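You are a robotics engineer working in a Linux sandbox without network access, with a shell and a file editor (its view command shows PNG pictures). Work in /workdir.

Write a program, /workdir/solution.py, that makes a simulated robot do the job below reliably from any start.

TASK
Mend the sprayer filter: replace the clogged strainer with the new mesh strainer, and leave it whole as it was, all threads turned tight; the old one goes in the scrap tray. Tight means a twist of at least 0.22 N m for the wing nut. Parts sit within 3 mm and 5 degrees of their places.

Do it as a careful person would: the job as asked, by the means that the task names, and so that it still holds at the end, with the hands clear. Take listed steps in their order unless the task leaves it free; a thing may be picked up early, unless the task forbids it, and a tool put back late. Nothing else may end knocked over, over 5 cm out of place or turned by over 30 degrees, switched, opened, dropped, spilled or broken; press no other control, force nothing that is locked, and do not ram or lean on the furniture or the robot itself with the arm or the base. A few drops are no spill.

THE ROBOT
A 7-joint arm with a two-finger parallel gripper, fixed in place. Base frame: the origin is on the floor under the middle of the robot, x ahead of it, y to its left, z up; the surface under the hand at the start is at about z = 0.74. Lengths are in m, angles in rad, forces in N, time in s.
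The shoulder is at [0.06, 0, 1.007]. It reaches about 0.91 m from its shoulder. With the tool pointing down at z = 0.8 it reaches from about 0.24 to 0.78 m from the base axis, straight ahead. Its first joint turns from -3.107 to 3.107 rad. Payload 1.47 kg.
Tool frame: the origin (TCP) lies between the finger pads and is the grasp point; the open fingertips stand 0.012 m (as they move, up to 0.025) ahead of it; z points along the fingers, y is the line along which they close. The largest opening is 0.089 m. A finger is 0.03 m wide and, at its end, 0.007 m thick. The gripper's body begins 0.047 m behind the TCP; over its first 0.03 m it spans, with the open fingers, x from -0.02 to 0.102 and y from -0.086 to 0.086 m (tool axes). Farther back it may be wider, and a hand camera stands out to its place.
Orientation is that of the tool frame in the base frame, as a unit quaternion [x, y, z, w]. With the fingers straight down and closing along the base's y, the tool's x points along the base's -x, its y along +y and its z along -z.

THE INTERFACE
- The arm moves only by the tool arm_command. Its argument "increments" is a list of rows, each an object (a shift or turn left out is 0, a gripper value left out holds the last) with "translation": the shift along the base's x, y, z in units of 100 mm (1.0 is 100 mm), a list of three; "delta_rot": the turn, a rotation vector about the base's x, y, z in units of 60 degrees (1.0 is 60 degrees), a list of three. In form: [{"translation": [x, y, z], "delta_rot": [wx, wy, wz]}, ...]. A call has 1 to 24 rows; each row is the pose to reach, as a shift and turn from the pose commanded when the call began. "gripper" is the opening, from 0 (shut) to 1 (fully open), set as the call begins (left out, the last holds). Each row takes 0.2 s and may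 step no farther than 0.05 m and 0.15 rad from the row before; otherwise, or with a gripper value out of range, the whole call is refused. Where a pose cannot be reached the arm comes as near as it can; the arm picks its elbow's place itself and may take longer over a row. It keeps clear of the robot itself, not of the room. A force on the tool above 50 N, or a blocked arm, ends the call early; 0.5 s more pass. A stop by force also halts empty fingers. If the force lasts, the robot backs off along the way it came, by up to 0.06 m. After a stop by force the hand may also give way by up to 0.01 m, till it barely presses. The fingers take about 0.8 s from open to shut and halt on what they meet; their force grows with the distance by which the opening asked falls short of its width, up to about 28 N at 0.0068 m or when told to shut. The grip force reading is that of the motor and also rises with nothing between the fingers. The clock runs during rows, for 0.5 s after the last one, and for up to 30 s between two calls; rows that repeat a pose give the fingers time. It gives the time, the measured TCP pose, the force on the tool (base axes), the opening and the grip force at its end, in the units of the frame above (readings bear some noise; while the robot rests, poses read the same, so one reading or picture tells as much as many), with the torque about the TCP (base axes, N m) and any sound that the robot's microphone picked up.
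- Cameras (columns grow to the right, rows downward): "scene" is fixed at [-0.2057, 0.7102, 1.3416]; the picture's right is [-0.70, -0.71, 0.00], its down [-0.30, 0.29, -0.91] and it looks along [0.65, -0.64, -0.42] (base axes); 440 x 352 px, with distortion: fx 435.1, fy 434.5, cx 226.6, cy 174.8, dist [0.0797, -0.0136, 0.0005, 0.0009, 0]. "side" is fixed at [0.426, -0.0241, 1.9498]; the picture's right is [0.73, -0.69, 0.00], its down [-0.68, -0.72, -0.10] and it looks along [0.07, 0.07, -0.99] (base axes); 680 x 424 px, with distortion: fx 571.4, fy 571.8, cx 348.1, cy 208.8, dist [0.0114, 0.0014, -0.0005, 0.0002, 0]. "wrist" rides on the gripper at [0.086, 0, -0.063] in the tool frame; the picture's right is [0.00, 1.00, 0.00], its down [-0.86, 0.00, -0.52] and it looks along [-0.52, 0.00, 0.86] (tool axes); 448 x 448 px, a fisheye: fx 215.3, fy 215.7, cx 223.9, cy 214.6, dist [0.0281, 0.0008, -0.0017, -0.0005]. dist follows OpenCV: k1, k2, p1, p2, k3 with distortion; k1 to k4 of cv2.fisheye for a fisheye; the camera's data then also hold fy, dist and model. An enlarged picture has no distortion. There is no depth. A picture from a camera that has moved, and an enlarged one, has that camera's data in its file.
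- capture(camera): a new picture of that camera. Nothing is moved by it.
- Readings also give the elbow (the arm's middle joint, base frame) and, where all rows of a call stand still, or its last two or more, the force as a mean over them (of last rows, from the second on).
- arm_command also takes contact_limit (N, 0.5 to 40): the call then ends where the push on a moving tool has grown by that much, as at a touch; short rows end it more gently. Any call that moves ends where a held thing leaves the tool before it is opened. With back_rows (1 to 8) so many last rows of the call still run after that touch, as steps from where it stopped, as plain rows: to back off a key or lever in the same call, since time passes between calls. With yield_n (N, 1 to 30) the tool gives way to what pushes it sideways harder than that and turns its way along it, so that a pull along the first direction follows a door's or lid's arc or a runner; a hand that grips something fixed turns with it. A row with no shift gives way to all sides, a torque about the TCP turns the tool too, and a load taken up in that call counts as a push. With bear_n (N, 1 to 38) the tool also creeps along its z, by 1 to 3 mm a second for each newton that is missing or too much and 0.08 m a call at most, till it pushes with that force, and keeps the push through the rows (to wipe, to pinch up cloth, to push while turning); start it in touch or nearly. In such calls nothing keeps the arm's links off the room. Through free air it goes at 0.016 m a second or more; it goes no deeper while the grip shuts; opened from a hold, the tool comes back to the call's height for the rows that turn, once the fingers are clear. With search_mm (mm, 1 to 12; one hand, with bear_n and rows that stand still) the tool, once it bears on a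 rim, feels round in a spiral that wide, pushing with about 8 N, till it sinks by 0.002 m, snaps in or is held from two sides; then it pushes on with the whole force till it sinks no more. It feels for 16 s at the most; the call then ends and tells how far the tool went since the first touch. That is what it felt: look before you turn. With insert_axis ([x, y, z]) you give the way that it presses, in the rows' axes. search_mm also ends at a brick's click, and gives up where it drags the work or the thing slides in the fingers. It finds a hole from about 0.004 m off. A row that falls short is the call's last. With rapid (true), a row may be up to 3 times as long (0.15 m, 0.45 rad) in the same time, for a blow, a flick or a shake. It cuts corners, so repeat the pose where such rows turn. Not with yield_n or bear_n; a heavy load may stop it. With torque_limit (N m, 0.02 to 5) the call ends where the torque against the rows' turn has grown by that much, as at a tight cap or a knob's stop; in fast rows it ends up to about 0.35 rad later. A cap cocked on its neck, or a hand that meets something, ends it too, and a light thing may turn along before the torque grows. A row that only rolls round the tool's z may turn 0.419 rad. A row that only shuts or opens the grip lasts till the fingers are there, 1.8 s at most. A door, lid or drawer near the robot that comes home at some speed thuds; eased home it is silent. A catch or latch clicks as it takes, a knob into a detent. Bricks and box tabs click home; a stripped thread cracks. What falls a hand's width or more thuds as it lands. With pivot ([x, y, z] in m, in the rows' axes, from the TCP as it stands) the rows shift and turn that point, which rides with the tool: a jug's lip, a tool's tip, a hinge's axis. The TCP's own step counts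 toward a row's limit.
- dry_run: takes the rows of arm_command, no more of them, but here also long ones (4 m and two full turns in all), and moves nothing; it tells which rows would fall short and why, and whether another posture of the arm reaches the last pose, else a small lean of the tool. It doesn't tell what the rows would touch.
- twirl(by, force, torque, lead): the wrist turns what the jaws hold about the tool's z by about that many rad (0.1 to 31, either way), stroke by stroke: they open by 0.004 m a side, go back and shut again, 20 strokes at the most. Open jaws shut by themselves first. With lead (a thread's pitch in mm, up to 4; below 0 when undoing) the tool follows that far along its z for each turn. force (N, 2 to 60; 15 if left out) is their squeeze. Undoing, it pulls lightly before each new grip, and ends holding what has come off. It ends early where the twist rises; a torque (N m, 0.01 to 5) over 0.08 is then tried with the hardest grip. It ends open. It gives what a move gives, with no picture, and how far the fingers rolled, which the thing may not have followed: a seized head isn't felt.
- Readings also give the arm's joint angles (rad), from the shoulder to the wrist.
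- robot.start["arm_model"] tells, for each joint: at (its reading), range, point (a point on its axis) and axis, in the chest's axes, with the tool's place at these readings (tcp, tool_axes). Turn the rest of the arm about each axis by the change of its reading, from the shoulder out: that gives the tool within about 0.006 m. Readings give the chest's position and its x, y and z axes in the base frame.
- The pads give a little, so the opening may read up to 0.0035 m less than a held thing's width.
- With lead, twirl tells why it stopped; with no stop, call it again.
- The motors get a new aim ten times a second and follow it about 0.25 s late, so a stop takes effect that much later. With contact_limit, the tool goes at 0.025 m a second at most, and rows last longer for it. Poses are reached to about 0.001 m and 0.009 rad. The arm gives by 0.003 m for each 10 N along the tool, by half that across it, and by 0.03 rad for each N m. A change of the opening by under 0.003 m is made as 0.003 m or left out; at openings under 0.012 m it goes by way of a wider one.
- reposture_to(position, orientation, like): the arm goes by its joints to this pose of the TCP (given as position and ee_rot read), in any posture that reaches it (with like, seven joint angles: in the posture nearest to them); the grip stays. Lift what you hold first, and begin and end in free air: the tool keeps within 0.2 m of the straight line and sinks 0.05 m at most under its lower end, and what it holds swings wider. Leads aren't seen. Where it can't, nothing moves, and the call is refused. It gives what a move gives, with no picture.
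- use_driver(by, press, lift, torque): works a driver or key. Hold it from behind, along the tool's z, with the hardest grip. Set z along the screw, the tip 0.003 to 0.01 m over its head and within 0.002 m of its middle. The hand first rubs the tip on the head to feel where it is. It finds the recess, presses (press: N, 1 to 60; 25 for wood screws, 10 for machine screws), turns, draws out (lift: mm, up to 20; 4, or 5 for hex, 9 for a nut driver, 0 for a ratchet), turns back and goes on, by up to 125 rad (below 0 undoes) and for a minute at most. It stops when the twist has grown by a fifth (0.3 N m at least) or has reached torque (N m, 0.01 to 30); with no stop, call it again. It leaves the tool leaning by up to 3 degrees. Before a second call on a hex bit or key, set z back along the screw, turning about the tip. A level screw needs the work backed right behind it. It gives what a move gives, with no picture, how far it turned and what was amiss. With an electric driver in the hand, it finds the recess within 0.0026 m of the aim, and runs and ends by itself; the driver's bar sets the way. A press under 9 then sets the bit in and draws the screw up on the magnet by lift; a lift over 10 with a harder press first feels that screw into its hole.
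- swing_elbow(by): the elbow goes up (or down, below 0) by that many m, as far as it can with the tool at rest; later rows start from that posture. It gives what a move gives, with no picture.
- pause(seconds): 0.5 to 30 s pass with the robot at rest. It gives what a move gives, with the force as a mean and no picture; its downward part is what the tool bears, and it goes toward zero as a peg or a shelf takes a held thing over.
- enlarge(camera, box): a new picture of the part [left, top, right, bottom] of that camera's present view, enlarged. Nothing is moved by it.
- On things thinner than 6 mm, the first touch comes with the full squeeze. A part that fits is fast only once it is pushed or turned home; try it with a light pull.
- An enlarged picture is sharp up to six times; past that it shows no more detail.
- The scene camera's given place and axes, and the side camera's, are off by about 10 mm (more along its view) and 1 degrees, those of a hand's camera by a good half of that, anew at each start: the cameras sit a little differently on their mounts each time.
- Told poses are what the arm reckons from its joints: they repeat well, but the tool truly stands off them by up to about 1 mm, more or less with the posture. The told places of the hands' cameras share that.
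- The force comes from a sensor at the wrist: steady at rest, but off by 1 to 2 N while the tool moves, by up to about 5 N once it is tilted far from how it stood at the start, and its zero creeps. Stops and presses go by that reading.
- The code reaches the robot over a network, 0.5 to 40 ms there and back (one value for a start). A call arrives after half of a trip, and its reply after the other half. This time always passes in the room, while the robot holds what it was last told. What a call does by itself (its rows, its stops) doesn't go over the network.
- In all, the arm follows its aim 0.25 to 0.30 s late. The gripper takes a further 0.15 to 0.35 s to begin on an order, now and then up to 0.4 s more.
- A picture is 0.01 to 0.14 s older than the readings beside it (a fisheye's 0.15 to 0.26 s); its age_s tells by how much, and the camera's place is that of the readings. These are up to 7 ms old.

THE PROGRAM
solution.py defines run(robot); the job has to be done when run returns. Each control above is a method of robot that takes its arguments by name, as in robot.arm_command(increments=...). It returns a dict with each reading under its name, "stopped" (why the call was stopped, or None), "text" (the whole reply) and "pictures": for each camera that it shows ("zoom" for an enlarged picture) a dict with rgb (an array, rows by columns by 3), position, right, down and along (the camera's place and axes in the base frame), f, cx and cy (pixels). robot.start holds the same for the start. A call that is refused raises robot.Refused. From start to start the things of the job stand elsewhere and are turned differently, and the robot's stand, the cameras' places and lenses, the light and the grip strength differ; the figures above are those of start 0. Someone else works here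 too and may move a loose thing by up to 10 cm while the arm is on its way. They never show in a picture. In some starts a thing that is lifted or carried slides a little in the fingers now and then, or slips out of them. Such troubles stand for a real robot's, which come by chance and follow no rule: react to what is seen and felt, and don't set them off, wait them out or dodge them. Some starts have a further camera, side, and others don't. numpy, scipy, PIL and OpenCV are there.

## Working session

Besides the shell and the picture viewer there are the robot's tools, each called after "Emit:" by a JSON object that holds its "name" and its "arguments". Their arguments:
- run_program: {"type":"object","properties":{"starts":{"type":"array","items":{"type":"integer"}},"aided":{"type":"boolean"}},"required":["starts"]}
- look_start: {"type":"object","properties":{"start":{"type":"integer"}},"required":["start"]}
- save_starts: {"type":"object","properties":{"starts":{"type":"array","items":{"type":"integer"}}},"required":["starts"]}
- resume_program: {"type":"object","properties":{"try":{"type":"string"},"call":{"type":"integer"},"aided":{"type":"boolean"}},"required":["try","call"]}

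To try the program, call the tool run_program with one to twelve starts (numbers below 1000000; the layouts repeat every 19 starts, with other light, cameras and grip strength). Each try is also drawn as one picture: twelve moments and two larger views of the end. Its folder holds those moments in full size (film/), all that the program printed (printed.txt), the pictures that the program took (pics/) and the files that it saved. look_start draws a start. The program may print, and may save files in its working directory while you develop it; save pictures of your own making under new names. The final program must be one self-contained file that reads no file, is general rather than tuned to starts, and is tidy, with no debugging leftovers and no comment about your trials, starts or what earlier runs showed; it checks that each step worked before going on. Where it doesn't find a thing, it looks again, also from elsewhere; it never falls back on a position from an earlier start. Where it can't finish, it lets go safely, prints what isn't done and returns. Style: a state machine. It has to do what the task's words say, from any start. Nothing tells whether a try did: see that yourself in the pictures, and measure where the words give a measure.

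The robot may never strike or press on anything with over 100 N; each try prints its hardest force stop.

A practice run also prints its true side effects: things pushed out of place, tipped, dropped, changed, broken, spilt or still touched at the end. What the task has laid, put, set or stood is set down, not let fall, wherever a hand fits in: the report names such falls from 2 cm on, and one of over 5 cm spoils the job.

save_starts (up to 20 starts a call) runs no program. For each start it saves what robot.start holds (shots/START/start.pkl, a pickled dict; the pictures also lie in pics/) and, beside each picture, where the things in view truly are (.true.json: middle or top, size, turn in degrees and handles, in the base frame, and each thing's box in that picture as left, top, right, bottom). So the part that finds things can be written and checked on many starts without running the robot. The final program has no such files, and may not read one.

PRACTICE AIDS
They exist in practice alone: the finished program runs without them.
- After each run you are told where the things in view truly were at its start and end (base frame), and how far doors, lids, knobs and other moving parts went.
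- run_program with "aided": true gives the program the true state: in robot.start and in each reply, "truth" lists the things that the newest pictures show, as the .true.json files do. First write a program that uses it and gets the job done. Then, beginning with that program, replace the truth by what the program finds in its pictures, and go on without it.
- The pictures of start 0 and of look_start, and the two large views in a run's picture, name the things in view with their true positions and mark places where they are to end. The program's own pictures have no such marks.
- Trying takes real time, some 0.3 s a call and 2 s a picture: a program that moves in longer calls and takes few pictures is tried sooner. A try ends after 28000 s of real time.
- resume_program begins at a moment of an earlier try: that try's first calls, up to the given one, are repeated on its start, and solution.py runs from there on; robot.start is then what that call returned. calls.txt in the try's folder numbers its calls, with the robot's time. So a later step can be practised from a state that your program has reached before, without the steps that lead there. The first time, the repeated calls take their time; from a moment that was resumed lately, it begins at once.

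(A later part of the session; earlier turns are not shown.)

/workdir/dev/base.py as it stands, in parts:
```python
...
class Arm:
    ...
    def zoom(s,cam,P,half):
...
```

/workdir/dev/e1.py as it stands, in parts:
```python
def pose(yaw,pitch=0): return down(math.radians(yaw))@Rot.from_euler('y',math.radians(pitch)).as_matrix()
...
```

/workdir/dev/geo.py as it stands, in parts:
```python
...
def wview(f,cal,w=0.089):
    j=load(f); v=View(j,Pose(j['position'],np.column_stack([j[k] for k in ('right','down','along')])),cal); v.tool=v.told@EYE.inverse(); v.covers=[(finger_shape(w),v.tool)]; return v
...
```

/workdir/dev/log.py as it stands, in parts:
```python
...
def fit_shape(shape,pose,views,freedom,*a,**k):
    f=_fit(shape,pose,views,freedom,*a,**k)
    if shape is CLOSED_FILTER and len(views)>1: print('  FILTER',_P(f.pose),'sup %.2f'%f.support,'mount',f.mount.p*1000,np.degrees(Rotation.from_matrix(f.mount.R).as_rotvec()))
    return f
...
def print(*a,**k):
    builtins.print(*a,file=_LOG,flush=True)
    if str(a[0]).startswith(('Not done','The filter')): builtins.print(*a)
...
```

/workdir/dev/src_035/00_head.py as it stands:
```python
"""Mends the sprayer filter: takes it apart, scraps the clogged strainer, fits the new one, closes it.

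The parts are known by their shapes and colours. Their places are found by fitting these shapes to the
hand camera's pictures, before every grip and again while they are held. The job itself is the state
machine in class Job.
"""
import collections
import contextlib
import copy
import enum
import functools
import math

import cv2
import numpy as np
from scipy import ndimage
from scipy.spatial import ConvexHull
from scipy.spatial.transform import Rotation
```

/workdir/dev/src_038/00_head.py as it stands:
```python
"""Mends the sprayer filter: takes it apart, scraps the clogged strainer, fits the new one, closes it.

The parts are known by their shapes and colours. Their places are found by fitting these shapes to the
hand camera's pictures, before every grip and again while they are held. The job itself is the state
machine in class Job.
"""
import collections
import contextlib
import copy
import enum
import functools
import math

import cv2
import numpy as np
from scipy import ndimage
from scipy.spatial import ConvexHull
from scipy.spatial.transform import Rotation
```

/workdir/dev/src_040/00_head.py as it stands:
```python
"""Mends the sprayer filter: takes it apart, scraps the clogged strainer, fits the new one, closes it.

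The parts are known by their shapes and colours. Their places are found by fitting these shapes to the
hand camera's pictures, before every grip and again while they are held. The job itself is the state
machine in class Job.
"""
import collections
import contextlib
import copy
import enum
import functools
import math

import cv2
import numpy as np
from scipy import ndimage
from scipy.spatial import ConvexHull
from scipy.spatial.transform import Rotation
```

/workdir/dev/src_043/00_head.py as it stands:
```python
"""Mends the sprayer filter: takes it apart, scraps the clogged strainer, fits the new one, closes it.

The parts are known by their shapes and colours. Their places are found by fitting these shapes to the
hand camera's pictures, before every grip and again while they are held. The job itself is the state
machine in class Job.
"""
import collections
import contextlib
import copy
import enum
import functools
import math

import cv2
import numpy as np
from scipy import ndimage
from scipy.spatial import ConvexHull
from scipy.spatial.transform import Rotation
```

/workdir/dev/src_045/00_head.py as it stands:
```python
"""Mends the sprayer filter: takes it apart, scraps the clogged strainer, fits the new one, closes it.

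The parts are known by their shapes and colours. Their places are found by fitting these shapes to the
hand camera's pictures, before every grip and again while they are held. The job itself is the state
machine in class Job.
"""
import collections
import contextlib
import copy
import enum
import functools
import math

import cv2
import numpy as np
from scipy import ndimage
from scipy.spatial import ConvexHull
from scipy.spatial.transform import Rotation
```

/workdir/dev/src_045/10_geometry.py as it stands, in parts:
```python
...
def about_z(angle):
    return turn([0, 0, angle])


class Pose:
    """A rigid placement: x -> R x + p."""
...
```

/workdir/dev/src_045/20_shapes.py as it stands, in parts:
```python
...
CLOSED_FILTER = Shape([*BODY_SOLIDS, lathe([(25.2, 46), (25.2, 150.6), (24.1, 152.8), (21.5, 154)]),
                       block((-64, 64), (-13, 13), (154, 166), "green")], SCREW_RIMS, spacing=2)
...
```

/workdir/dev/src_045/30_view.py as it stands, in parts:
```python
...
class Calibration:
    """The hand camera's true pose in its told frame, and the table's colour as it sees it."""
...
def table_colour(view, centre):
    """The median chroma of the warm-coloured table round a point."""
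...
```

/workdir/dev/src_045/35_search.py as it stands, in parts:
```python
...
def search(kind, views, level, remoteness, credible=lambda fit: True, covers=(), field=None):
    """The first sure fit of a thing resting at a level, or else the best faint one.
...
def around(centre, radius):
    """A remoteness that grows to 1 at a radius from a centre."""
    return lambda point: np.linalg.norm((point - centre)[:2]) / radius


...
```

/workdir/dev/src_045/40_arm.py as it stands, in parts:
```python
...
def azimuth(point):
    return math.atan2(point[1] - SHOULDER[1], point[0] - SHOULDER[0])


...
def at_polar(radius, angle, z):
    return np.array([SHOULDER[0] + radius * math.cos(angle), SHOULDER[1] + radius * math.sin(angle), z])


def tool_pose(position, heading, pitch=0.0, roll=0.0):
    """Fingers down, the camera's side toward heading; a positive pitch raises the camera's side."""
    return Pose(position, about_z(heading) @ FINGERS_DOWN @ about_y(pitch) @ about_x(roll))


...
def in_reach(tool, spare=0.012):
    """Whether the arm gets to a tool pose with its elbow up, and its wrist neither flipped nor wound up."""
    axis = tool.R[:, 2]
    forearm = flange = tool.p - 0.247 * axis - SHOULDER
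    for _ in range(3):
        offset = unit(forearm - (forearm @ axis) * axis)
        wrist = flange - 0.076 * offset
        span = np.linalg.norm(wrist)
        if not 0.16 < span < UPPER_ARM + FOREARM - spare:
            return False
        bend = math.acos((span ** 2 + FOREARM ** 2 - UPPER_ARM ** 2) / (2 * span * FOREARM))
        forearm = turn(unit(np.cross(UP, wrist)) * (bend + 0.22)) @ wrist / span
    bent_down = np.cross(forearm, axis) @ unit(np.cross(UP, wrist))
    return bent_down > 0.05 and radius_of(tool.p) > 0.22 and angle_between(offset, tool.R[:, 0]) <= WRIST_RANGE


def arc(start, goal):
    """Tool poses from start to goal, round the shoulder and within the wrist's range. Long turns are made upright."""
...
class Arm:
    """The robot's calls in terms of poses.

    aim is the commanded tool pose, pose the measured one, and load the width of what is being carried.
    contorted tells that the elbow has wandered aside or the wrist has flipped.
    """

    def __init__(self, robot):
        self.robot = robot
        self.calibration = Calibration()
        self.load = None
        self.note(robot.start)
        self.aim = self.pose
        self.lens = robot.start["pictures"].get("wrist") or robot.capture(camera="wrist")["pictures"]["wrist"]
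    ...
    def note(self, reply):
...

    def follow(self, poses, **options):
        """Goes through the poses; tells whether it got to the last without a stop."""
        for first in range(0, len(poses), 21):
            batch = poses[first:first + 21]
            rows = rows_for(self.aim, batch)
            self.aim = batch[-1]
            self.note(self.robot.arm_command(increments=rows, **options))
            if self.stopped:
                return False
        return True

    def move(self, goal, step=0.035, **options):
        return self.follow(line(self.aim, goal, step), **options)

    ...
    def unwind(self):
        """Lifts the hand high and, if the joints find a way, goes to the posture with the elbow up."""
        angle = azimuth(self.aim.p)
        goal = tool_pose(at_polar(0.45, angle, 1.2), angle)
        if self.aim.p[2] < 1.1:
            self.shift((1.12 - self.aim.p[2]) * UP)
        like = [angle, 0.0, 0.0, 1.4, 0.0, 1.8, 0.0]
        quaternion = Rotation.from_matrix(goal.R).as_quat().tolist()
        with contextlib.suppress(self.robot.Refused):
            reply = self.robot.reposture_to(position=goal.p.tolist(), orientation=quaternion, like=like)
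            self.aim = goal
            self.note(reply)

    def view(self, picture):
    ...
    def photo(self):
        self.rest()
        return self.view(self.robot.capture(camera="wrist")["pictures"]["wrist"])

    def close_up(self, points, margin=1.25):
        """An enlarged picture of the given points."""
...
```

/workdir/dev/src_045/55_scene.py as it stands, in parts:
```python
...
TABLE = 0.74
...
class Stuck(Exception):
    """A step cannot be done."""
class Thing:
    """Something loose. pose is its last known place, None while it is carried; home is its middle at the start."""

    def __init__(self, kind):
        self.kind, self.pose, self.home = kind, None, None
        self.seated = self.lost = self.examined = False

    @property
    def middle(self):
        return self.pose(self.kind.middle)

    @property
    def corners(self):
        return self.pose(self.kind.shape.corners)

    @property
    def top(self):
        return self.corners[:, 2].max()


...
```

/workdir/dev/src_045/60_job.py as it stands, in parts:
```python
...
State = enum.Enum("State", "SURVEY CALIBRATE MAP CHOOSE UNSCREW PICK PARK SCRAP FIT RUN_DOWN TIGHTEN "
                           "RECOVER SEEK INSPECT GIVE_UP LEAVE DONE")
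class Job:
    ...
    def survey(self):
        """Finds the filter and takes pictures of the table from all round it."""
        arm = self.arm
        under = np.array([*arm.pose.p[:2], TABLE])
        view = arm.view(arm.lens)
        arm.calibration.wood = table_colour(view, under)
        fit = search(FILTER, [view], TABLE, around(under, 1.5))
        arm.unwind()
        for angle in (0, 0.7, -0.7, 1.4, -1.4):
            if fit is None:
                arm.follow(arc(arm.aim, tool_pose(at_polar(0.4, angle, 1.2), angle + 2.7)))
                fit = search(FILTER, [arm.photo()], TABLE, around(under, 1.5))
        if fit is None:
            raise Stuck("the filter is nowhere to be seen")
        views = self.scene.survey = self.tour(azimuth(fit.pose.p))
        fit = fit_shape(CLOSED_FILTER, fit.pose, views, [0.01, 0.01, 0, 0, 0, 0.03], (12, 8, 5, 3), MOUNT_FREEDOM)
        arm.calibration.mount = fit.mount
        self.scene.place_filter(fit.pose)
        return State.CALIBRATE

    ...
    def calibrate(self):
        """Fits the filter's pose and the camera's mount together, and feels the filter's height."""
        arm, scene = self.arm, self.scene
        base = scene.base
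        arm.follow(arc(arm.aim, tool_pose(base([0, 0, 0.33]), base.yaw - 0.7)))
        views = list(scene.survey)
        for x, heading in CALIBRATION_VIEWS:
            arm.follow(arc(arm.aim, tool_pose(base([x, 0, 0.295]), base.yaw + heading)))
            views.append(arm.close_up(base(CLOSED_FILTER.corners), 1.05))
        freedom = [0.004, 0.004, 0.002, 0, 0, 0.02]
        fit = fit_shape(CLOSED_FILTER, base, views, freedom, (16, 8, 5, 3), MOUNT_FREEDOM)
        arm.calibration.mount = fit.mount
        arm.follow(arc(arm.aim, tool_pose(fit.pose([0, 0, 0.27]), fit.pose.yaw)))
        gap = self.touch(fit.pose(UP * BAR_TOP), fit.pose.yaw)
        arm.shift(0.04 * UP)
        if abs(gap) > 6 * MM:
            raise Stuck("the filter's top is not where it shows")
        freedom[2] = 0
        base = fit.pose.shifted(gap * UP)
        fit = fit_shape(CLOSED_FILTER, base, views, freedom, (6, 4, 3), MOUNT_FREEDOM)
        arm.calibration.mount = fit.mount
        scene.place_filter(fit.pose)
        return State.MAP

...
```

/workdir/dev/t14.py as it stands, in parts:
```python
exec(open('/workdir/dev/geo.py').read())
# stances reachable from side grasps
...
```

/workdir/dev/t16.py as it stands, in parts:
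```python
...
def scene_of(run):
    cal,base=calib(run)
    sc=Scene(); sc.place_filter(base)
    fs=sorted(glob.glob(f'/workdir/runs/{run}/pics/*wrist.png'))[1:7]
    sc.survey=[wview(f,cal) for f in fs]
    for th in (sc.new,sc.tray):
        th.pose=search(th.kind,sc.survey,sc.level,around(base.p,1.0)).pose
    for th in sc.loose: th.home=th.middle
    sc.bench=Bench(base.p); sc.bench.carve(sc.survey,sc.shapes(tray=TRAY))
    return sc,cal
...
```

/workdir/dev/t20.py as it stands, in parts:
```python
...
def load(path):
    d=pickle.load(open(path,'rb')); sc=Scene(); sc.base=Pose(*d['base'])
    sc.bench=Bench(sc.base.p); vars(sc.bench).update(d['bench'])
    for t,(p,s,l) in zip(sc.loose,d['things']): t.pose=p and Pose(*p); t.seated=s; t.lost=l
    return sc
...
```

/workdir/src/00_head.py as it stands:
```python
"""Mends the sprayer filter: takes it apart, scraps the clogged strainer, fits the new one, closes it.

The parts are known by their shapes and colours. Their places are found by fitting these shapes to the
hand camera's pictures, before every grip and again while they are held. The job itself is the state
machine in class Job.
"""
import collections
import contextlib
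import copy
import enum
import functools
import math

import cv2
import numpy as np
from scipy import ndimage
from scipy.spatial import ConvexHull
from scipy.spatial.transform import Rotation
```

Emit:
{"name": "run_program", "arguments": {"starts": [3005,3000,3003], "aided": true}}

```text
start 3005: the program ran to its end; ended at 0 s after 1 calls; force stops 0; side effects: none; picture: runs/048_start3005/film.png
truly, at the start (base frame, m): mesh strainer middle [0.531, -0.033, 0.778], turned 118.0 degrees; filter housing middle [0.52, 0.12, 0.84], turned -90.0 degrees; clamp bar middle [0.52, 0.12, 0.9], turned -90.0 degrees; wing nut middle [0.52, 0.168, 0.919], turned -90.0 degrees; wing nut middle [0.52, 0.072, 0.919], turned -90.0 degrees; scrap tray top [0.554, 0.404, 0.744], turned -50.0 degrees
truly, at the end (base frame, m): mesh strainer middle [0.531, -0.033, 0.778], turned 118.0 degrees; filter housing middle [0.52, 0.12, 0.84], turned -90.0 degrees; clamp bar middle [0.52, 0.12, 0.9], turned -90.0 degrees; wing nut middle [0.52, 0.168, 0.919], turned -90.0 degrees; wing nut middle [0.52, 0.072, 0.919], turned -90.0 degrees; scrap tray top [0.554, 0.404, 0.744], turned -50.0 degrees
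start [0.32  0.005 1.191] yaw 3.14 [-1.466, -0.998, 0.56, 1.871, 0.552, 2.119, 2.313] [0.0651, 0.2241, 1.203]
refused: it found no way there; nothing moved

start 3000: the program ran to its end; ended at 4 s after 1 calls; force stops 0; side effects: none; picture: runs/048_start3000/film.png
truly, at the start (base frame, m): mesh strainer middle [0.55, -0.117, 0.778], turned -140.0 degrees; filter housing middle [0.47, 0.02, 0.84], turned -90.0 degrees; clamp bar middle [0.47, 0.02, 0.9], turned -90.0 degrees; wing nut middle [0.47, 0.068, 0.919], turned -90.0 degrees; wing nut middle [0.47, -0.028, 0.919], turned -90.0 degrees; scrap tray top [0.565, 0.264, 0.744], turned -74.0 degrees
truly, at the end (base frame, m): mesh strainer middle [0.55, -0.117, 0.778], turned -140.0 degrees; filter housing middle [0.47, 0.02, 0.84], turned -90.0 degrees; clamp bar middle [0.47, 0.02, 0.9], turned -90.0 degrees; wing nut middle [0.47, 0.068, 0.919], turned -90.0 degrees; wing nut middle [0.47, -0.028, 0.919], turned -90.0 degrees; scrap tray top [0.565, 0.264, 0.744], turned -74.0 degrees
start [0.388 0.08  1.174] yaw 3.14 [1.222, -0.562, -0.627, 1.822, -0.325, 1.778, -2.539] [0.048, -0.1231, 1.2779]
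ok [0.428, 0.009, -0.19, 1.353, 0.0, 1.78, 0.0] 3.6

start 3003: the program ran to its end; ended at 3 s after 1 calls; force stops 0; side effects: none; picture: runs/048_start3003/film.png
truly, at the start (base frame, m): mesh strainer middle [0.547, 0.327, 0.778], turned 123.0 degrees; filter housing middle [0.46, 0.488, 0.84], turned -45.0 degrees; clamp bar middle [0.46, 0.488, 0.9], turned -45.0 degrees; wing nut middle [0.426, 0.522, 0.919], turned -45.0 degrees; wing nut middle [0.493, 0.454, 0.919], turned -45.0 degrees; scrap tray top [0.208, 0.623, 0.744], turned -80.0 degrees
truly, at the end (base frame, m): mesh strainer middle [0.547, 0.327, 0.778], turned 123.0 degrees; filter housing middle [0.46, 0.488, 0.84], turned -45.0 degrees; clamp bar middle [0.46, 0.488, 0.9], turned -45.0 degrees; wing nut middle [0.426, 0.522, 0.919], turned -45.0 degrees; wing nut middle [0.493, 0.454, 0.919], turned -45.0 degrees; scrap tray top [0.208, 0.623, 0.744], turned -80.0 degrees
start [0.06  0.383 1.137] yaw 3.14 [1.569, -0.293, 0.002, 1.855, 0.0, 1.58, -1.571] [0.0599, -0.035, 1.3028]
ok [1.422, 0.01, 0.152, 1.351, -0.003, 1.78, 0.003] 2.5
```

```bash
cd /workdir; cat > dev/probe.py <<'E'
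def attempt(robot, arm, radius, aside, z, swing):
    angle = azimuth(arm.aim.p) + aside
    goal = tool_pose(at_polar(radius, angle, z), angle + swing)
    like = [angle, 0.0, 0.0, 1.4, 0.0, 1.8, 0.0]
    try:
        reply = robot.reposture_to(position=goal.p.tolist(), orientation=Rotation.from_matrix(goal.R).as_quat().tolist(), like=like)
        print("ok", (radius, aside, z, swing), reply["joint angles"], reply["t"], reply["elbow"])
        arm.aim = goal
        arm.note(reply)
        return True
    except robot.Refused as e:
        print("refused:", (radius, aside, z, swing), e)


def run(robot):
    arm = Arm(robot)
    print("start", np.round(arm.pose.p, 3), "yaw", round(arm.pose.yaw, 2), robot.start["joint angles"], robot.start["elbow"])
    if attempt(robot, arm, 0.45, 0, 1.2, 0):
        return
    r = robot.swing_elbow(by=0.2)
    print(r["text"])
    arm.note(r)
    attempt(robot, arm, 0.45, 0, 1.2, 0)
E
dev/build.sh src/00_head.py src/10_geometry.py src/20_shapes.py src/30_view.py src/40_arm.py dev/probe.py; grep -n "unwind\|contorted" src/*.py
```

```text
748 solution.py
src/40_arm.py:92:    contorted tells that the elbow has wandered aside or the wrist has flipped.
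src/40_arm.py:110:        self.contorted = abs(reply["joint angles"][2]) > 0.8 or reply["joint angles"][5] < 0
src/40_arm.py:162:    def unwind(self):
src/60_job.py:69:        arm.unwind()
src/60_job.py:87:        if self.arm.contorted:
src/60_job.py:88:            self.arm.unwind()
src/60_job.py:143:        if self.arm.contorted:
src/60_job.py:144:            self.arm.unwind()
src/60_job.py:526:        if arm.contorted:
src/60_job.py:527:            arm.unwind()
```

Emit:
{"name": "run_program", "arguments": {"starts": [3005], "aided": true}}

```text
start 3005: the program ran to its end; ended at 4 s after 3 calls; force stops 0; side effects: none; picture: runs/049_start3005/film.png
truly, at the start (base frame, m): mesh strainer middle [0.531, -0.033, 0.778], turned 118.0 degrees; filter housing middle [0.52, 0.12, 0.84], turned -90.0 degrees; clamp bar middle [0.52, 0.12, 0.9], turned -90.0 degrees; wing nut middle [0.52, 0.168, 0.919], turned -90.0 degrees; wing nut middle [0.52, 0.072, 0.919], turned -90.0 degrees; scrap tray top [0.554, 0.404, 0.744], turned -50.0 degrees
truly, at the end (base frame, m): mesh strainer middle [0.531, -0.033, 0.778], turned 118.0 degrees; filter housing middle [0.52, 0.12, 0.84], turned -90.0 degrees; clamp bar middle [0.52, 0.12, 0.9], turned -90.0 degrees; wing nut middle [0.52, 0.168, 0.919], turned -90.0 degrees; wing nut middle [0.52, 0.072, 0.919], turned -90.0 degrees; scrap tray top [0.554, 0.404, 0.744], turned -50.0 degrees
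start [0.32  0.005 1.191] yaw 3.14 [-1.466, -0.998, 0.56, 1.871, 0.552, 2.119, 2.313] [0.0651, 0.2241, 1.203]
refused: (0.45, 0, 1.2, 0) it found no way there; nothing moved
t: 0.9
position: [0.32, 0.0054, 1.1907]
ee_rot: [0.001, 1.0, 0.001, 0.0]
force: [0.2, 0.1, -0.1]
torque: [-0.03, 0.03, -0.01]
grip_width: 0.0889
grip_force: 0.1
joint angles: [-1.408, -0.97, 0.559, 1.876, 0.529, 2.093, 2.356]
elbow: [0.0519, 0.2181, 1.2092]
out of reach, approached as far as the arm can: row 1
chest position: [0.0001, 0.0, 1.007]
chest axes: [[1.0, 0.0, 0.0], [0.0, 1.0, 0.0], [0.0, 0.0, 1.0]]
ok (0.45, 0, 1.2, 0) [-0.134, 0.01, 0.157, 1.351, -0.002, 1.78, -0.003] 4.3 [0.115, 0.0008, 1.299]
```

Emit:
{"name": "save_starts", "arguments": {"starts": [5000,5001,5002,5003,5004,5005,5006,5007,5008,5009,5010,5011,5012,5013,5014,5015,5016,5017,5018,5019]}}

```text
shots/5000: start.pkl, pics/000_scene.true.json, pics/000_wrist.true.json, pics/000_side.true.json
shots/5001: start.pkl, pics/000_scene.true.json, pics/000_wrist.true.json, pics/000_side.true.json
shots/5002: start.pkl, pics/000_scene.true.json, pics/000_wrist.true.json, pics/000_side.true.json
shots/5003: start.pkl, pics/000_scene.true.json, pics/000_wrist.true.json, pics/000_side.true.json
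shots/5004: start.pkl, pics/000_scene.true.json, pics/000_wrist.true.json, pics/000_side.true.json
shots/5005: start.pkl, pics/000_scene.true.json, pics/000_wrist.true.json, pics/000_side.true.json
shots/5006: start.pkl, pics/000_scene.true.json, pics/000_wrist.true.json, pics/000_side.true.json
shots/5007: start.pkl, pics/000_scene.true.json, pics/000_wrist.true.json, pics/000_side.true.json
shots/5008: start.pkl, pics/000_scene.true.json, pics/000_wrist.true.json, pics/000_side.true.json
shots/5009: start.pkl, pics/000_scene.true.json, pics/000_wrist.true.json, pics/000_side.true.json
shots/5010: start.pkl, pics/000_scene.true.json, pics/000_wrist.true.json, pics/000_side.true.json
shots/5011: start.pkl, pics/000_scene.true.json, pics/000_wrist.true.json, pics/000_side.true.json
shots/5012: start.pkl, pics/000_scene.true.json, pics/000_wrist.true.json, pics/000_side.true.json
shots/5013: start.pkl, pics/000_scene.true.json, pics/000_wrist.true.json, pics/000_side.true.json
shots/5014: start.pkl, pics/000_scene.true.json, pics/000_wrist.true.json, pics/000_side.true.json
shots/5015: start.pkl, pics/000_scene.true.json, pics/000_wrist.true.json, pics/000_side.true.json
shots/5016: start.pkl, pics/000_scene.true.json, pics/000_wrist.true.json, pics/000_side.true.json
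shots/5017: start.pkl, pics/000_scene.true.json, pics/000_wrist.true.json, pics/000_side.true.json
shots/5018: start.pkl, pics/000_scene.true.json, pics/000_wrist.true.json, pics/000_side.true.json
shots/5019: start.pkl, pics/000_scene.true.json, pics/000_wrist.true.json, pics/000_side.true.json
```

```bash
cd /workdir; cat > dev/postures.py <<'E'
import pickle,glob,numpy as np
rows=[]
for f in glob.glob('shots/*/start.pkl'):
    s=int(f.split('/')[1]); d=pickle.load(open(f,'rb'))
    rows.append((s%19,s,d['position'],d['joint angles']))
for l,s,p,j in sorted(rows): print(l,s,np.round(p,2),np.round(j,2))
d=pickle.load(open('shots/5000/start.pkl','rb'))
print([ (j['range']) for j in d['arm_model']['joints']] if 'joints' in d['arm_model'] else d['arm_model'])
E
python3 dev/postures.py | cut -c1-400
```

```text
0 0 [0.41 0.09 1.21] [ 1.56 -0.55 -0.82  1.61 -0.41  1.9  -2.45]
0 5016 [0.34 0.4  1.12] [ 0.94  0.05  0.01  1.55  0.    1.54 -2.19]
1 1 [0.05 0.46 1.17] [ 1.59 -0.02  0.01  1.49 -0.    1.67 -1.54]
1 5017 [0.48 0.24 1.16] [ 0.26  0.07  0.28  1.41 -0.02  1.66 -2.61]
2 2 [ 0.33 -0.18  1.2 ] [-0.64 -0.43  0.04  1.78  0.02  1.79  2.54]
2 5018 [0.34 0.2  1.14] [ 0.95 -0.44 -0.23  1.94 -0.1   1.63 -2.41]
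3 3 [0.34 0.41 1.11] [ 0.92  0.08  0.04  1.53 -0.    1.53 -2.18]
3 5000 [ 0.38 -0.11  1.13] [-1.48 -0.72  0.71  1.97  0.46  1.74  2.32]
3 5019 [0.38 0.1  1.11] [ 1.27 -0.65 -0.64  2.05 -0.37  1.63 -2.43]
4 4 [0.34 0.11 1.22] [ 1.16 -0.55 -0.47  1.73 -0.25  1.9  -2.47]
4 5001 [ 0.41 -0.17  1.14] [-0.71 -0.27  0.2   1.81  0.05  1.6   2.62]
5 5 [ 0.39 -0.22  1.16] [-0.7  -0.24  0.09  1.75  0.02  1.64  2.53]
5 5002 [0.41 0.33 1.12] [ 0.73  0.03  0.02  1.58 -0.    1.53 -2.4 ]
6 6 [-0.01  0.38  1.2 ] [ 1.72 -0.23  0.02  1.62  0.    1.75 -1.4 ]
6 5003 [-0.11  0.43  1.14] [ 1.92 -0.01  0.02  1.55  0.    1.6  -1.2 ]
7 7 [ 0.4  -0.22  1.15] [-0.72 -0.22  0.11  1.75  0.02  1.61  2.53]
7 5004 [0.33 0.32 1.14] [ 0.84 -0.16  0.02  1.72  0.    1.59 -2.28]
8 8 [ 0.4  -0.24  1.19] [-0.65 -0.14  0.02  1.55  0.    1.73  2.52]
8 5005 [ 0.39 -0.01  1.14] [-1.38 -0.85  0.75  1.95  0.56  1.83  2.48]
9 9 [0.47 0.25 1.17] [ 0.4   0.08  0.17  1.36 -0.01  1.7  -2.57]
9 5006 [ 0.4  -0.09  1.17] [-1.61 -0.69  0.79  1.78  0.49  1.86  2.34]
10 10 [0.39 0.06 1.13] [ 1.23 -0.68 -0.67  1.99 -0.4   1.7  -2.52]
10 5007 [0.39 0.09 1.14] [ 1.23 -0.6  -0.63  1.94 -0.34  1.7  -2.5 ]
11 11 [0.31 0.34 1.18] [ 0.92 -0.12  0.01  1.57  0.    1.69 -2.21]
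11 5008 [ 0.44 -0.16  1.21] [-0.97 -0.15  0.5   1.48  0.07  1.8   2.68]
12 12 [0.37 0.22 1.11] [ 0.97 -0.34 -0.28  1.95 -0.09  1.52 -2.44]
12 5009 [0.19 0.43 1.14] [ 1.26 -0.06  0.01  1.61  0.    1.58 -1.87]
13 13 [0.07 0.44 1.16] [ 1.55 -0.08  0.    1.58  0.    1.64 -1.58]
13 5010 [0.39 0.24 1.14] [ 0.8  -0.23 -0.15  1.79 -0.04  1.58 -2.49]
14 14 [0.36 0.15 1.16] [ 1.2  -0.51 -0.5   1.88 -0.24  1.71 -2.41]
14 5011 [0.36 0.29 1.18] [ 0.77 -0.14 -0.    1.6   0.    1.69 -2.37]
15 15 [0.34 0.32 1.17] [ 0.83 -0.14  0.02  1.61  0.    1.67 -2.3 ]
15 5012 [ 0.37 -0.11  1.16] [-1.65 -0.77  0.73  1.88  0.51  1.85  2.22]
16 16 [-0.02  0.39  1.22] [ 1.76 -0.14  0.02  1.47  0.    1.82 -1.37]
16 5013 [0.35 0.3  1.14] [ 0.77 -0.17  0.02  1.73  0.    1.58 -2.35]
17 17 [ 0.38 -0.11  1.21] [-1.76 -0.7   0.76  1.64  0.51  2.    2.24]
17 5014 [0.32 0.02 1.19] [-1.44 -1.02  0.56  1.89  0.56  2.12  2.34]
18 18 [ 0.41 -0.15  1.13] [-0.51 -0.31  0.08  1.9   0.02  1.55  2.7 ]
18 5015 [ 0.38 -0.09  1.12] [-1.47 -0.77  0.73  2.02  0.49  1.72  2.32]
{'at': [-1.48178, -0.72309, 0.71209, 1.97048, 0.45483, 1.74236, 2.3185], 'range': [[-3.05433, 3.05433], [-2.02458, 2.05949], [-3.05433, 3.05433], [-0.05236, 3.15905], [-3.05433, 3.05433], [-1.65806, 3.10669], [-3.05433, 3.05433]], 'point': [[0.06, 0.0, 0.0], [0.06, 0.0, 0.0], [0.0428, 0.1931, 0.2197], [0.0796, 0.1665, 0.246], [0.3256, -0.0497, 0.3727], [0.3256, -0.0497, 0.3727], [0.3772, -0.1053, 
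```

```bash
cd /workdir; cat dev/log.py | head -70; grep -h FILTER runs/046_start17[3-6]/log.txt | head -12; cat > dev/t31.py <<'E'
exec(open('/workdir/dev/geo.py').read())
def replay(run):
    cal=Calibration()
    W=sorted(glob.glob(f'/workdir/runs/{run}/pics/*wrist.png')); Z=sorted(glob.glob(f'/workdir/runs/{run}/pics/*zoom.png'))[:4]
    v=wview(W[0],cal); under=np.array([*v.tool.p[:2],0.74]); cal.wood=table_colour(v,under)
    fit=search(FILTER,[v],TABLE,around(under,1.5))
    if fit is None: print(run,'none'); return
    q0=fit.quality
    views=[wview(f,cal) for f in W[1:7]]
    fit=fit_shape(CLOSED_FILTER, fit.pose, views, [0.01, 0.01, 0, 0, 0, 0.03], (12, 8, 5, 3), MOUNT_FREEDOM); cal.mount=fit.mount; s1=fit.support
    zs=[wview(f,cal) for f in Z]
    fit=fit_shape(CLOSED_FILTER, fit.pose, views+zs, [0.004, 0.004, 0.002, 0, 0, 0.02], (16, 8, 5, 3), MOUNT_FREEDOM); cal.mount=fit.mount
    print(run,round(q0,2),round(s1,2),round(fit.support,2),fit.pose.p,np.round(fit.mount.p*1000,1),np.round(np.degrees(Rotation.from_matrix(fit.mount.R).as_rotvec()),2), 'spread',np.round(np.ptp([z.told.p for z in zs],axis=0),3))
for r in sys.argv[1:]: replay(r)
E
ls -d runs/047_* runs/046_* | sed 's#runs/##' | xargs -P 6 -n 4 python3 dev/t31.py | sort
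```

```text
import time
np.set_printoptions(precision=1,suppress=True,linewidth=200)
def _P(P):
    return "(%.1f %.1f %.1f y%.1f t%.1f)"%(*(P.p*1000),math.degrees(P.yaw),math.degrees(P.tilt if P.tilt<2.6 else math.pi-P.tilt))
def _swivel(o):
    P=Pose(o['position'],Rotation.from_quat(o['ee_rot']).as_matrix())
    w=unit(P.p-0.247*P.R[:,2]-SHOULDER); e=np.array(o['elbow'])-SHOULDER
    side=unit(np.cross(UP,w)); return math.atan2(e@side,e@np.cross(w,side))
class _Spy:
    def __init__(s,r): s.r=r; s.start=r.start; s.Refused=r.Refused; s.n=0; s.truth=None
    def __getattr__(s,name):
        def f(**kw):
            o=getattr(s.r,name)(**kw); s.n+=1
            if o.get('truth'): s.truth=o['truth']
            if name in('capture','enlarge'): print('   #%d %s'%(s.n,name)); return o
            if 'position' in o:
                P=Pose(o['position'],Rotation.from_quat(o['ee_rot']).as_matrix())
                ex={k:(round(v,3) if isinstance(v,float) else v) for k,v in kw.items() if k not in('increments','position','orientation','like')}
                odd=[k for k in o if k.startswith('out of') or 'sound' in k or 'hear' in k]
                print('   #%d t%.0f %s%s %s'%(s.n,o['t'],name[:5],len(kw.get('increments',[])) or '',_P(P)),'F',np.array(o.get('mean force',o['force'])),'Tz',o['torque'][2],'q',np.array(o['joint angles']),'E%.0f'%math.degrees(_swivel(o)),'w%.1f'%(o['grip_width']*1000),ex or '',(o['stopped'] or '')[:150],[(k,o[k]) for k in odd] or '')
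            return o
        return f
_fit=fit_shape
def fit_shape(shape,pose,views,freedom,*a,**k):
    f=_fit(shape,pose,views,freedom,*a,**k)
    if shape is CLOSED_FILTER and len(views)>1: print('  FILTER',_P(f.pose),'sup %.2f'%f.support,'mount',f.mount.p*1000,np.degrees(Rotation.from_matrix(f.mount.R).as_rotvec()))
    return f
_SPY=[None]
def _truth(name):
    key={'wing nut':'nut','clamp bar':'bar','stopper':'stopper','housing':'housing','scrap tray':'tray'}.get(name,name)
    return [(np.array(t.get('centre',t.get('top')))*1000,t.get('yaw'),t.get('tilt')) for t in (_SPY[0].truth or []) if key in t['name']]
def _F(k,f): return f and '%s mid %s q %.2f sup %.2f'%(_P(f.pose),f.pose(k.middle)*1000,f.quality,f.support)
_examine=examine
def examine(kind,*a,**k):
    t=time.time(); f=_examine(kind,*a,**k); print('  EXAMINE',kind.name,_F(kind,f),'TRUE',_truth(kind.name),'%.0fs'%(time.time()-t)); return f
_in_hand=in_hand
def in_hand(kind,hold,view):
    f=_in_hand(kind,hold,view)
    print('  HOLD',kind.name,'d',(f.pose(hold.inverse()(PADS))-PADS)*1000,'rot',np.degrees(Rotation.from_matrix(f.pose.R@hold.R.T).as_rotvec()),'q %.2f'%f.quality); return f
def _wrap(cls,name,show):
    old=getattr(cls,name)
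    def new(self,*a,**k): return show(self,lambda:old(self,*a,**k),*a,**k)
    setattr(cls,name,new)
def _state(n):
    def show(self,go):
        if n!='CHOOSE': print('STATE',n,self.part.kind.name if self.part else '','#%d'%self.arm.robot.n)
        return go()
    return show
for _s in State:
    if _s is not State.DONE: _wrap(Job,_s.name.lower(),_state(_s.name))
_refine=refine; _last=[]
def refine(*a,**k):
    _last.append(_refine(*a,**k)); return _last[-1]
def _sight(self,go,part):
    b=part.pose; _last.clear()
    try: go()
    finally: print('  SIGHT',part.kind.name,'seated' if part.seated else 'loose',_P(part.pose),'d(tool)',(_last[0].pose.p-b.p)@self.arm.pose.R*1000,'q %.2f %.2f'%(_last[0].quality,_last[1].quality),'LOST'*bool(part.lost))
_wrap(Job,'sight',_sight)
def _locate(self,go,thing,*a):
    t=time.time(); f=go(); print('  LOCATE',thing.kind.name,'lost'*bool(thing.lost),_F(thing.kind,f),'TRUE',_truth(thing.kind.name),'%.0fs'%(time.time()-t)); return f
_wrap(Scene,'locate',_locate)
_rf=_refine
def _mirage(self,go,thing,fit):
    r=go()
    if r or fit.quality>0.5: print('  mirage' ,r,thing.kind.name,fit.pose(thing.kind.middle)*1000,'%.2f %.2f'%(fit.quality,_last[-1].quality if _last else -1))
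    return r
_wrap(Scene,'mirage',_mirage)
def _after(self,go,state,trouble):
    print('  TROUBLE',state.name,type(trouble).__name__,trouble,self.part and self.part.kind.name,'#%d'%self.arm.robot.n); return go()
_wrap(Job,'after',_after)
  FILTER (519.9 19.6 739.6 y90.1 t0.0) sup 0.80 mount [ 3.8  1.6 -9.7] [0.3 0.2 0.9]
  FILTER (520.2 19.4 739.5 y-89.9 t0.0) sup 0.80 mount [  2.4   5.1 -10.1] [0.7 0.4 0.9]
  FILTER (520.2 19.4 740.5 y-90.0 t0.0) sup 0.80 mount [  2.4   5.6 -11. ] [0.7 0.4 0.9]
  FILTER (519.8 119.5 740.5 y90.0 t0.0) sup 0.77 mount [-2.7 -5.   4.2] [-1.  -0.3  0.5]
  FILTER (519.9 119.7 738.9 y-90.0 t0.0) sup 0.78 mount [-5.  -3.1  5.1] [-0.7 -0.1  0.6]
  FILTER (519.9 119.7 740.1 y-90.0 t0.0) sup 0.78 mount [-5.  -2.5  4.1] [-0.7 -0.1  0.6]
  FILTER (469.5 119.4 740.3 y90.0 t0.0) sup 0.83 mount [ 1.4 -4.6 -3.4] [-0.8 -0.1 -0.1]
  FILTER (469.9 119.9 743.5 y-90.0 t0.0) sup 0.82 mount [ 1.7  0.3 -6.3] [-0.4 -0.2  0. ]
  FILTER (470.0 119.9 740.0 y-90.0 t0.0) sup 0.82 mount [ 1.7 -1.5 -3.3] [-0.4 -0.2  0. ]
  FILTER (519.5 20.8 740.2 y90.0 t0.0) sup 0.78 mount [-0.1  1.6  0.6] [-0.9 -0.1  0.6]
  FILTER (519.7 20.4 740.8 y-89.9 t0.0) sup 0.78 mount [ 1.1  4.2 -0.9] [-0.6 -0.3  0.4]
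  FILTER (519.7 20.4 740.0 y-89.9 t0.0) sup 0.78 mount [ 1.1  3.8 -0.2] [-0.6 -0.3  0.4]
046_start173 0.78 0.8 0.8 [0.5208 0.0187 0.7387] [ 1.5  4.7 -9.8] [0.68 0.38 0.97] spread [0.12  0.215 0.   ]
046_start174 0.78 0.77 0.78 [0.5207 0.1194 0.7391] [-4.9 -2.3  5.4] [-0.68 -0.07  0.45] spread [0.12  0.214 0.002]
046_start175 0.83 0.83 0.83 [0.4691 0.1192 0.7399] [ 0.9 -2.2 -3.7] [-0.34 -0.19 -0.1 ] spread [0.12  0.214 0.   ]
046_start176 0.77 0.78 0.78 [0.5199 0.0194 0.7398] [0.1 4.1 0.3] [-0.47 -0.32  0.49] spread [0.12  0.214 0.001]
046_start177 0.85 0.83 0.82 [0.3902 0.4881 0.7412] [ 8.3 -3.   4.9] [-0.18  0.23  0.21] spread [0.173 0.172 0.001]
046_start178 0.82 0.76 0.76 [0.5209 0.0695 0.7396] [-1.9  0.9 -8.4] [ 0.05  0.05 -0.37] spread [0.12  0.214 0.001]
046_start179 0.76 0.75 0.76 [0.5191 0.0692 0.7392] [-2.3  1.6  7.9] [0.22 0.17 0.4 ] spread [0.12  0.214 0.001]
046_start180 0.81 0.78 0.79 [0.5708 0.0708 0.7386] [ 4.4 -0.4 -9.2] [-0.22  0.3  -0.06] spread [0.12  0.215 0.001]
046_start181 0.83 0.84 0.84 [0.4587 0.4879 0.7404] [ 4.1 13.8  8.5] [-0.35  0.21 -0.61] spread [0.183 0.182 0.   ]
046_start182 0.83 0.82 0.82 [0.4691 0.1703 0.7399] [-9.  -2.   6.9] [-0.18  0.44  0.26] spread [0.12  0.213 0.   ]
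046_start183 0.84 0.83 0.82 [0.3887 0.4182 0.7405] [ 0.3  2.9 -2. ] [ 0.03  0.04 -0.35] spread [0.172 0.172 0.001]
046_start184 0.79 0.8 0.8 [0.3531 0.5217 0.7404] [-5.7 -4.9 -5.7] [0.08 0.32 0.55] spread [0.172 0.172 0.001]
047_start3000 0.84 0.8 0.8 [0.4708 0.0191 0.7397] [ 4.   3.6 -3.1] [ 0.02 -0.25 -0.16] spread [0.12  0.215 0.001]
047_start3001 0.84 0.77 0.78 [0.5203 0.0199 0.7397] [ -1.2  -5.  -10.6] [-0.33  0.02 -0.08] spread [0.12  0.215 0.   ]
047_start3002 0.8 0.82 0.82 [0.5209 0.0702 0.7383] [  6.8   7.4 -10.9] [-0.13  0.73 -0.67] spread [0.122 0.216 0.001]
047_start3003 0.75 0.8 0.8 [0.461  0.4881 0.7398] [ 1.9 -3.5 17.2] [-0.   -0.13 -0.44] spread [0.172 0.173 0.001]
047_start3004 0.85 0.83 0.82 [0.5188 0.0202 0.7403] [-4.9 -5.1 -3.2] [ 0.48  0.7  -0.09] spread [0.121 0.214 0.001]
047_start3005 0.77 0.77 0.74 [0.5095 0.113  0.7386] [-2.9 -6.6  9.6] [-0.42 -0.33  0.12] spread [0.006 0.002 0.008]
047_start3006 0.8 0.8 0.8 [0.4708 0.1195 0.7394] [ 2.5  1.3 -8.5] [0.19 0.33 0.36] spread [0.12  0.214 0.   ]
047_start3007 0.82 0.77 0.78 [0.5208 0.0206 0.7392] [-4.7  3.4 -0.2] [-0.19 -0.11  0.27] spread [0.119 0.215 0.001]
047_start3008 0.86 0.82 0.82 [0.3891 0.4878 0.7405] [ 9.6 -2.5  2.7] [-0.47 -0.    0.45] spread [0.172 0.172 0.   ]
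047_start3009 0.85 0.83 0.82 [0.5195 0.0708 0.7398] [ 3.1 -1.3 -6.6] [-0.42  0.05 -0.12] spread [0.12  0.214 0.001]
047_start3010 0.79 0.8 0.8 [0.5181 0.0689 0.7403] [0.4 2.3 3.2] [-0.54 -0.26 -0.16] spread [0.12  0.214 0.001]
047_start3011 0.81 0.82 0.82 [0.5709 0.0694 0.7404] [-2.2  3.9  1.1] [-0.1   0.16  0.42] spread [0.121 0.215 0.   ]
```

```bash
cd /workdir; python3 - <<'E'
import re
def sub(f,a,b):
    s=open(f).read(); assert s.count(a)==1,(f,a,s.count(a)); open(f,'w').write(s.replace(a,b))
sub('src/40_arm.py','''    aim is the commanded tool pose, pose the measured one, and load the width of what is being carried.
    contorted tells that the elbow has wandered aside or the wrist has flipped.
''','''    aim is the commanded tool pose, pose the measured one, and load the width of what is being carried.
''')
sub('src/40_arm.py','''        self.contorted = abs(reply["joint angles"][2]) > 0.8 or reply["joint angles"][5] < 0
''','''        self.joints = reply["joint angles"]
''')
sub('src/40_arm.py','''    def follow(self, poses, **options):
''','''    @property
    def contorted(self):
        """Whether the elbow has wandered aside or the wrist has flipped."""
        return abs(self.joints[2]) > 0.8 or self.joints[5] < 0

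    def follow(self, poses, **options):
''')
sub('src/40_arm.py','''        """Lifts the hand high and, if the joints find a way, goes to the posture with the elbow up."""
''','''        """Lifts the hand high and goes to the posture with the elbow up.

        Where the joints find no way there, the hand first goes part of the way by itself.
        """
''')
sub('src/40_arm.py','''        with contextlib.suppress(self.robot.Refused):
            reply = self.robot.reposture_to(position=goal.p.tolist(), orientation=quaternion, like=like)
            self.aim = goal
            self.note(reply)
''','''        for _ in range(3):
            try:
                reply = self.robot.reposture_to(position=goal.p.tolist(), orientation=quaternion, like=like)
            except self.robot.Refused:
                self.move(Pose(goal.p, about_z(self.joints[6] / 2) @ self.aim.R))
            else:
                self.aim = goal
                self.note(reply)
                return
''')
sub('src/60_job.py','''        arm = self.arm
        under = np.array([*arm.pose.p[:2], TABLE])
        view = arm.view(arm.lens)
        arm.calibration.wood = table_colour(view, under)
''','''        arm = self.arm
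        self.tries["survey"] += 1
        if self.tries["survey"] > 3:
            raise Stuck("the filter's place cannot be made sure")
        under = np.array([*arm.pose.p[:2], TABLE])
        arm.calibration.mount = Pose()
        view = arm.photo()
        arm.calibration.wood = table_colour(view, under)
''')
sub('src/60_job.py','''        """Fits the filter's pose and the camera's mount together, and feels the filter's height."""
''','''        """Fits the filter's pose and the camera's mount together, and feels the filter's height.

        That takes close-ups from three sides at least, and the top where it shows; else the survey is repeated.
        """
''')
sub('src/60_job.py','''            arm.follow(arc(arm.aim, tool_pose(base([x, 0, 0.295]), base.yaw + heading)))
            views.append(arm.close_up(base(CLOSED_FILTER.corners), 1.05))
''','''            if arm.follow(arc(arm.aim, tool_pose(base([x, 0, 0.295]), base.yaw + heading))):
                views.append(arm.close_up(base(CLOSED_FILTER.corners), 1.05))
        if len(views) < len(scene.survey) + 3:
            return State.SURVEY
''')
sub('src/60_job.py','''            raise Stuck("the filter's top is not where it shows")
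''','''            return State.SURVEY
''')
E
grep -n contextlib src/*.py; grep -n "def place_filter" -A22 src/55_scene.py; grep -n "    def __init__" -A22 src/55_scene.py | sed -n 1,110p
```

```text
src/00_head.py:8:import contextlib
162:    def place_filter(self, base):
163-        """Takes the filter's pose with its x axis to the right of the way from the shoulder."""
164-        across = azimuth(base.p) - math.pi / 2
165-        self.base = Pose(base.p, about_z(across + wrap(base.yaw - across, math.pi)))
166-        for part in self.loose:
167-            if part.seated:
168-                part.pose = self.base @ part.seat
169-
170-    def shapes(self, without=None, tray=TRAY_WALLS):
171-        """The (shape, pose) of all that has a known place."""
172-        known = [thing for thing in self.loose if thing.pose and not thing.lost and thing is not without]
173-        return [(BARE_FILTER, self.base), *((tray if thing is self.tray else thing.kind.shape, thing.pose)
174-                                            for thing in known)]
175-
176-    def on_filter(self, part):
177-        return bool((np.abs(self.base.inverse()(part.middle)[:2]) < [0.07, 0.04]).all())
178-
179-    def cramped(self, part):
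180-        """Whether a part that is off its seat has come to rest on the filter or close by it."""
181-        return not part.seated and bool((np.abs(self.base.inverse()(part.middle)[:2]) < [0.1, 0.075]).all())
182-
183-    def stud_near(self, point):
184-        return self.base([math.copysign(STUD * MM, self.base.inverse()(point)[0]), 0, 0])
22:    def __init__(self, kind):
23-        self.kind, self.pose, self.home = kind, None, None
24-        self.seated = self.lost = self.examined = False
25-
26-    @property
27-    def middle(self):
28-        return self.pose(self.kind.middle)
29-
30-    @property
31-    def corners(self):
32-        return self.pose(self.kind.shape.corners)
33-
34-    @property
35-    def top(self):
36-        return self.corners[:, 2].max()
37-
38-
39-class Part(Thing):
40-    """A part of the filter. seat is its place in the filter's frame, and mouth the height where it begins to go on.
41-
42-    Within slack of its seat it has surely gone on, and only needs pressing or turning home.
43-    """
44-
45:    def __init__(self, kind, seat, mouth, slack=5.8, x=0, seated=True):
46-        super().__init__(kind)
47-        self.seat, self.seated = Pose([x * MM, 0, seat * MM]), seated
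48-        self.mouth, self.slack = mouth * MM, slack * MM
49-        self.storey = self.seat.p[2] + kind.height
50-
51-    @property
52-    def upright(self):
53-        return self.pose.tilt < 0.6
54-
55-    def hover(self, tool):
56-        """The pose behind a tool pose at which the fingertips just clear the part."""
57-        return tool @ Pose(UP * (tool.inverse()(self.corners)[:, 2].min() - 0.045))
58-
59-    def astride(self, point, depth, heading, pitch, roll=0.0):
60-        """The tool pose with the pads on both sides of a point, reaching so deep under it if they can."""
61-        tip, heights = fingertip(self.kind.side.width), self.corners[:, 2]
62-        tool = tool_pose(point, heading, pitch, roll) @ Pose([0.007 * pitch, 0, 0.009 - tip])
63-        droop = abs(tool.R[2, 1]) * (self.kind.side.width / 2 + 0.012)
64-        lowest = max(point[2] - depth, heights.max() - 0.043, heights.min() + 2 * MM + droop)
65-        return tool.shifted(UP * (lowest - tool([[-0.015, 0, tip], [0.015, 0, tip]])[:, 2].min()))
66-
67-    def top_grasps(self):
--
104:    def __init__(self, part, tool, grip=None):
105-        self.part, self.tool, self.grip = part, tool, grip
106-        self.hover = part.hover(tool)
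107-        self.span = 2 * np.abs(tool.inverse()(part.corners)[:, 1]).max()
108-        self.opening = min(self.span + 0.014, FULL_OPENING)
109-        self.off_middle = np.linalg.norm((tool(PADS) - part.middle)[:2])
110-        self.square = grip is part.kind.top and part.pose.tilt < 0.001
111-
112-    @property
113-    def in_reach(self):
114-        return in_reach(self.tool) and in_reach(self.hover.shifted(0.06 * UP * (lean_of(self.tool) > 0.3)), 0)
115-
116-    def took(self, width):
117-        """Whether fingers that shut to this width have the part between them."""
118-        if self.grip is None:
119-            return 0.3 * self.span < width < self.span + 4 * MM
120-        return abs(width - self.grip.width) < (2.5 if self.square else 4) * MM
121-
122-    def hold(self):
123-        """The part's pose in the tool frame once the fingers have shut on it."""
124-        kind, hold = self.part.kind, self.tool.inverse() @ self.part.pose
125-        if kind.reversible and hold.R[2, 2] > 0:
126-            hold = hold @ kind.reversal
--
147:    def __init__(self):
148-        self.base = self.bench = None
149-        self.tray = Thing(SCRAP_TRAY)
150-        self.nuts = [Part(WING_NUT, 166, 182.5, slack=2, x=x) for x in (-STUD, STUD)]
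151-        self.stack = [*self.nuts, Part(CLAMP_BAR, 154, 182.5), Part(FILTER_HOUSING, 46, 54),
152-                      Part(STRAINER_STOPPER, 122, 130, slack=6.7)]
153-        self.old, self.new = Part(CLOGGED_STRAINER, 54, 101), Part(MESH_STRAINER, 54, 101, seated=False)
154-        self.assembly = [self.new, *self.stack[::-1]]
155-        self.loose = [*self.stack, self.old, self.new, self.tray]
156-        self.survey, self.balked = [], []
157-
158-    @property
159-    def level(self):
160-        return self.base.p[2]
161-
162-    def place_filter(self, base):
163-        """Takes the filter's pose with its x axis to the right of the way from the shoulder."""
164-        across = azimuth(base.p) - math.pi / 2
165-        self.base = Pose(base.p, about_z(across + wrap(base.yaw - across, math.pi)))
166-        for part in self.loose:
167-            if part.seated:
168-                part.pose = self.base @ part.seat
169-
```

```bash
cd /workdir; sed -i '/^import contextlib$/d' src/00_head.py; cat > dev/probe.py <<'E'
_unwind = Arm.unwind
_count = [0]
def _skip_first(self):
    _count[0] += 1
    if _count[0] > 1 or not SKIP(self): _unwind(self)
    print("unwind", _count[0], self.joints)
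Arm.unwind = _skip_first
def SKIP(arm): return abs(arm.pose.p[1] - 0.0054) < 0.002
def _choose(self):
    print("base", np.round(self.scene.base.p, 4), "new", np.round(self.scene.new.middle, 3), "surveys", self.tries["survey"])
    return State.DONE
Job.choose = _choose
E
dev/build.sh src/*.py dev/probe.py
```

```text
2130 solution.py
```

Emit:
{"name": "save_starts", "arguments": {"starts": [5020,5021,5022,5023,5024,5025,5026,5027,5028,5029,5030,5031,5032,5033,5034,5035,5036,5037,5038,5039]}}

```text
shots/5020: start.pkl, pics/000_scene.true.json, pics/000_wrist.true.json, pics/000_side.true.json
shots/5021: start.pkl, pics/000_scene.true.json, pics/000_wrist.true.json, pics/000_side.true.json
shots/5022: start.pkl, pics/000_scene.true.json, pics/000_wrist.true.json, pics/000_side.true.json
shots/5023: start.pkl, pics/000_scene.true.json, pics/000_wrist.true.json, pics/000_side.true.json
shots/5024: start.pkl, pics/000_scene.true.json, pics/000_wrist.true.json, pics/000_side.true.json
shots/5025: start.pkl, pics/000_scene.true.json, pics/000_wrist.true.json, pics/000_side.true.json
shots/5026: start.pkl, pics/000_scene.true.json, pics/000_wrist.true.json, pics/000_side.true.json
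shots/5027: start.pkl, pics/000_scene.true.json, pics/000_wrist.true.json, pics/000_side.true.json
shots/5028: start.pkl, pics/000_scene.true.json, pics/000_wrist.true.json, pics/000_side.true.json
shots/5029: start.pkl, pics/000_scene.true.json, pics/000_wrist.true.json, pics/000_side.true.json
shots/5030: start.pkl, pics/000_scene.true.json, pics/000_wrist.true.json, pics/000_side.true.json
shots/5031: start.pkl, pics/000_scene.true.json, pics/000_wrist.true.json, pics/000_side.true.json
shots/5032: start.pkl, pics/000_scene.true.json, pics/000_wrist.true.json, pics/000_side.true.json
shots/5033: start.pkl, pics/000_scene.true.json, pics/000_wrist.true.json, pics/000_side.true.json
shots/5034: start.pkl, pics/000_scene.true.json, pics/000_wrist.true.json, pics/000_side.true.json
shots/5035: start.pkl, pics/000_scene.true.json, pics/000_wrist.true.json, pics/000_side.true.json
shots/5036: start.pkl, pics/000_scene.true.json, pics/000_wrist.true.json, pics/000_side.true.json
shots/5037: start.pkl, pics/000_scene.true.json, pics/000_wrist.true.json, pics/000_side.true.json
shots/5038: start.pkl, pics/000_scene.true.json, pics/000_wrist.true.json, pics/000_side.true.json
shots/5039: start.pkl, pics/000_scene.true.json, pics/000_wrist.true.json, pics/000_side.true.json
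```

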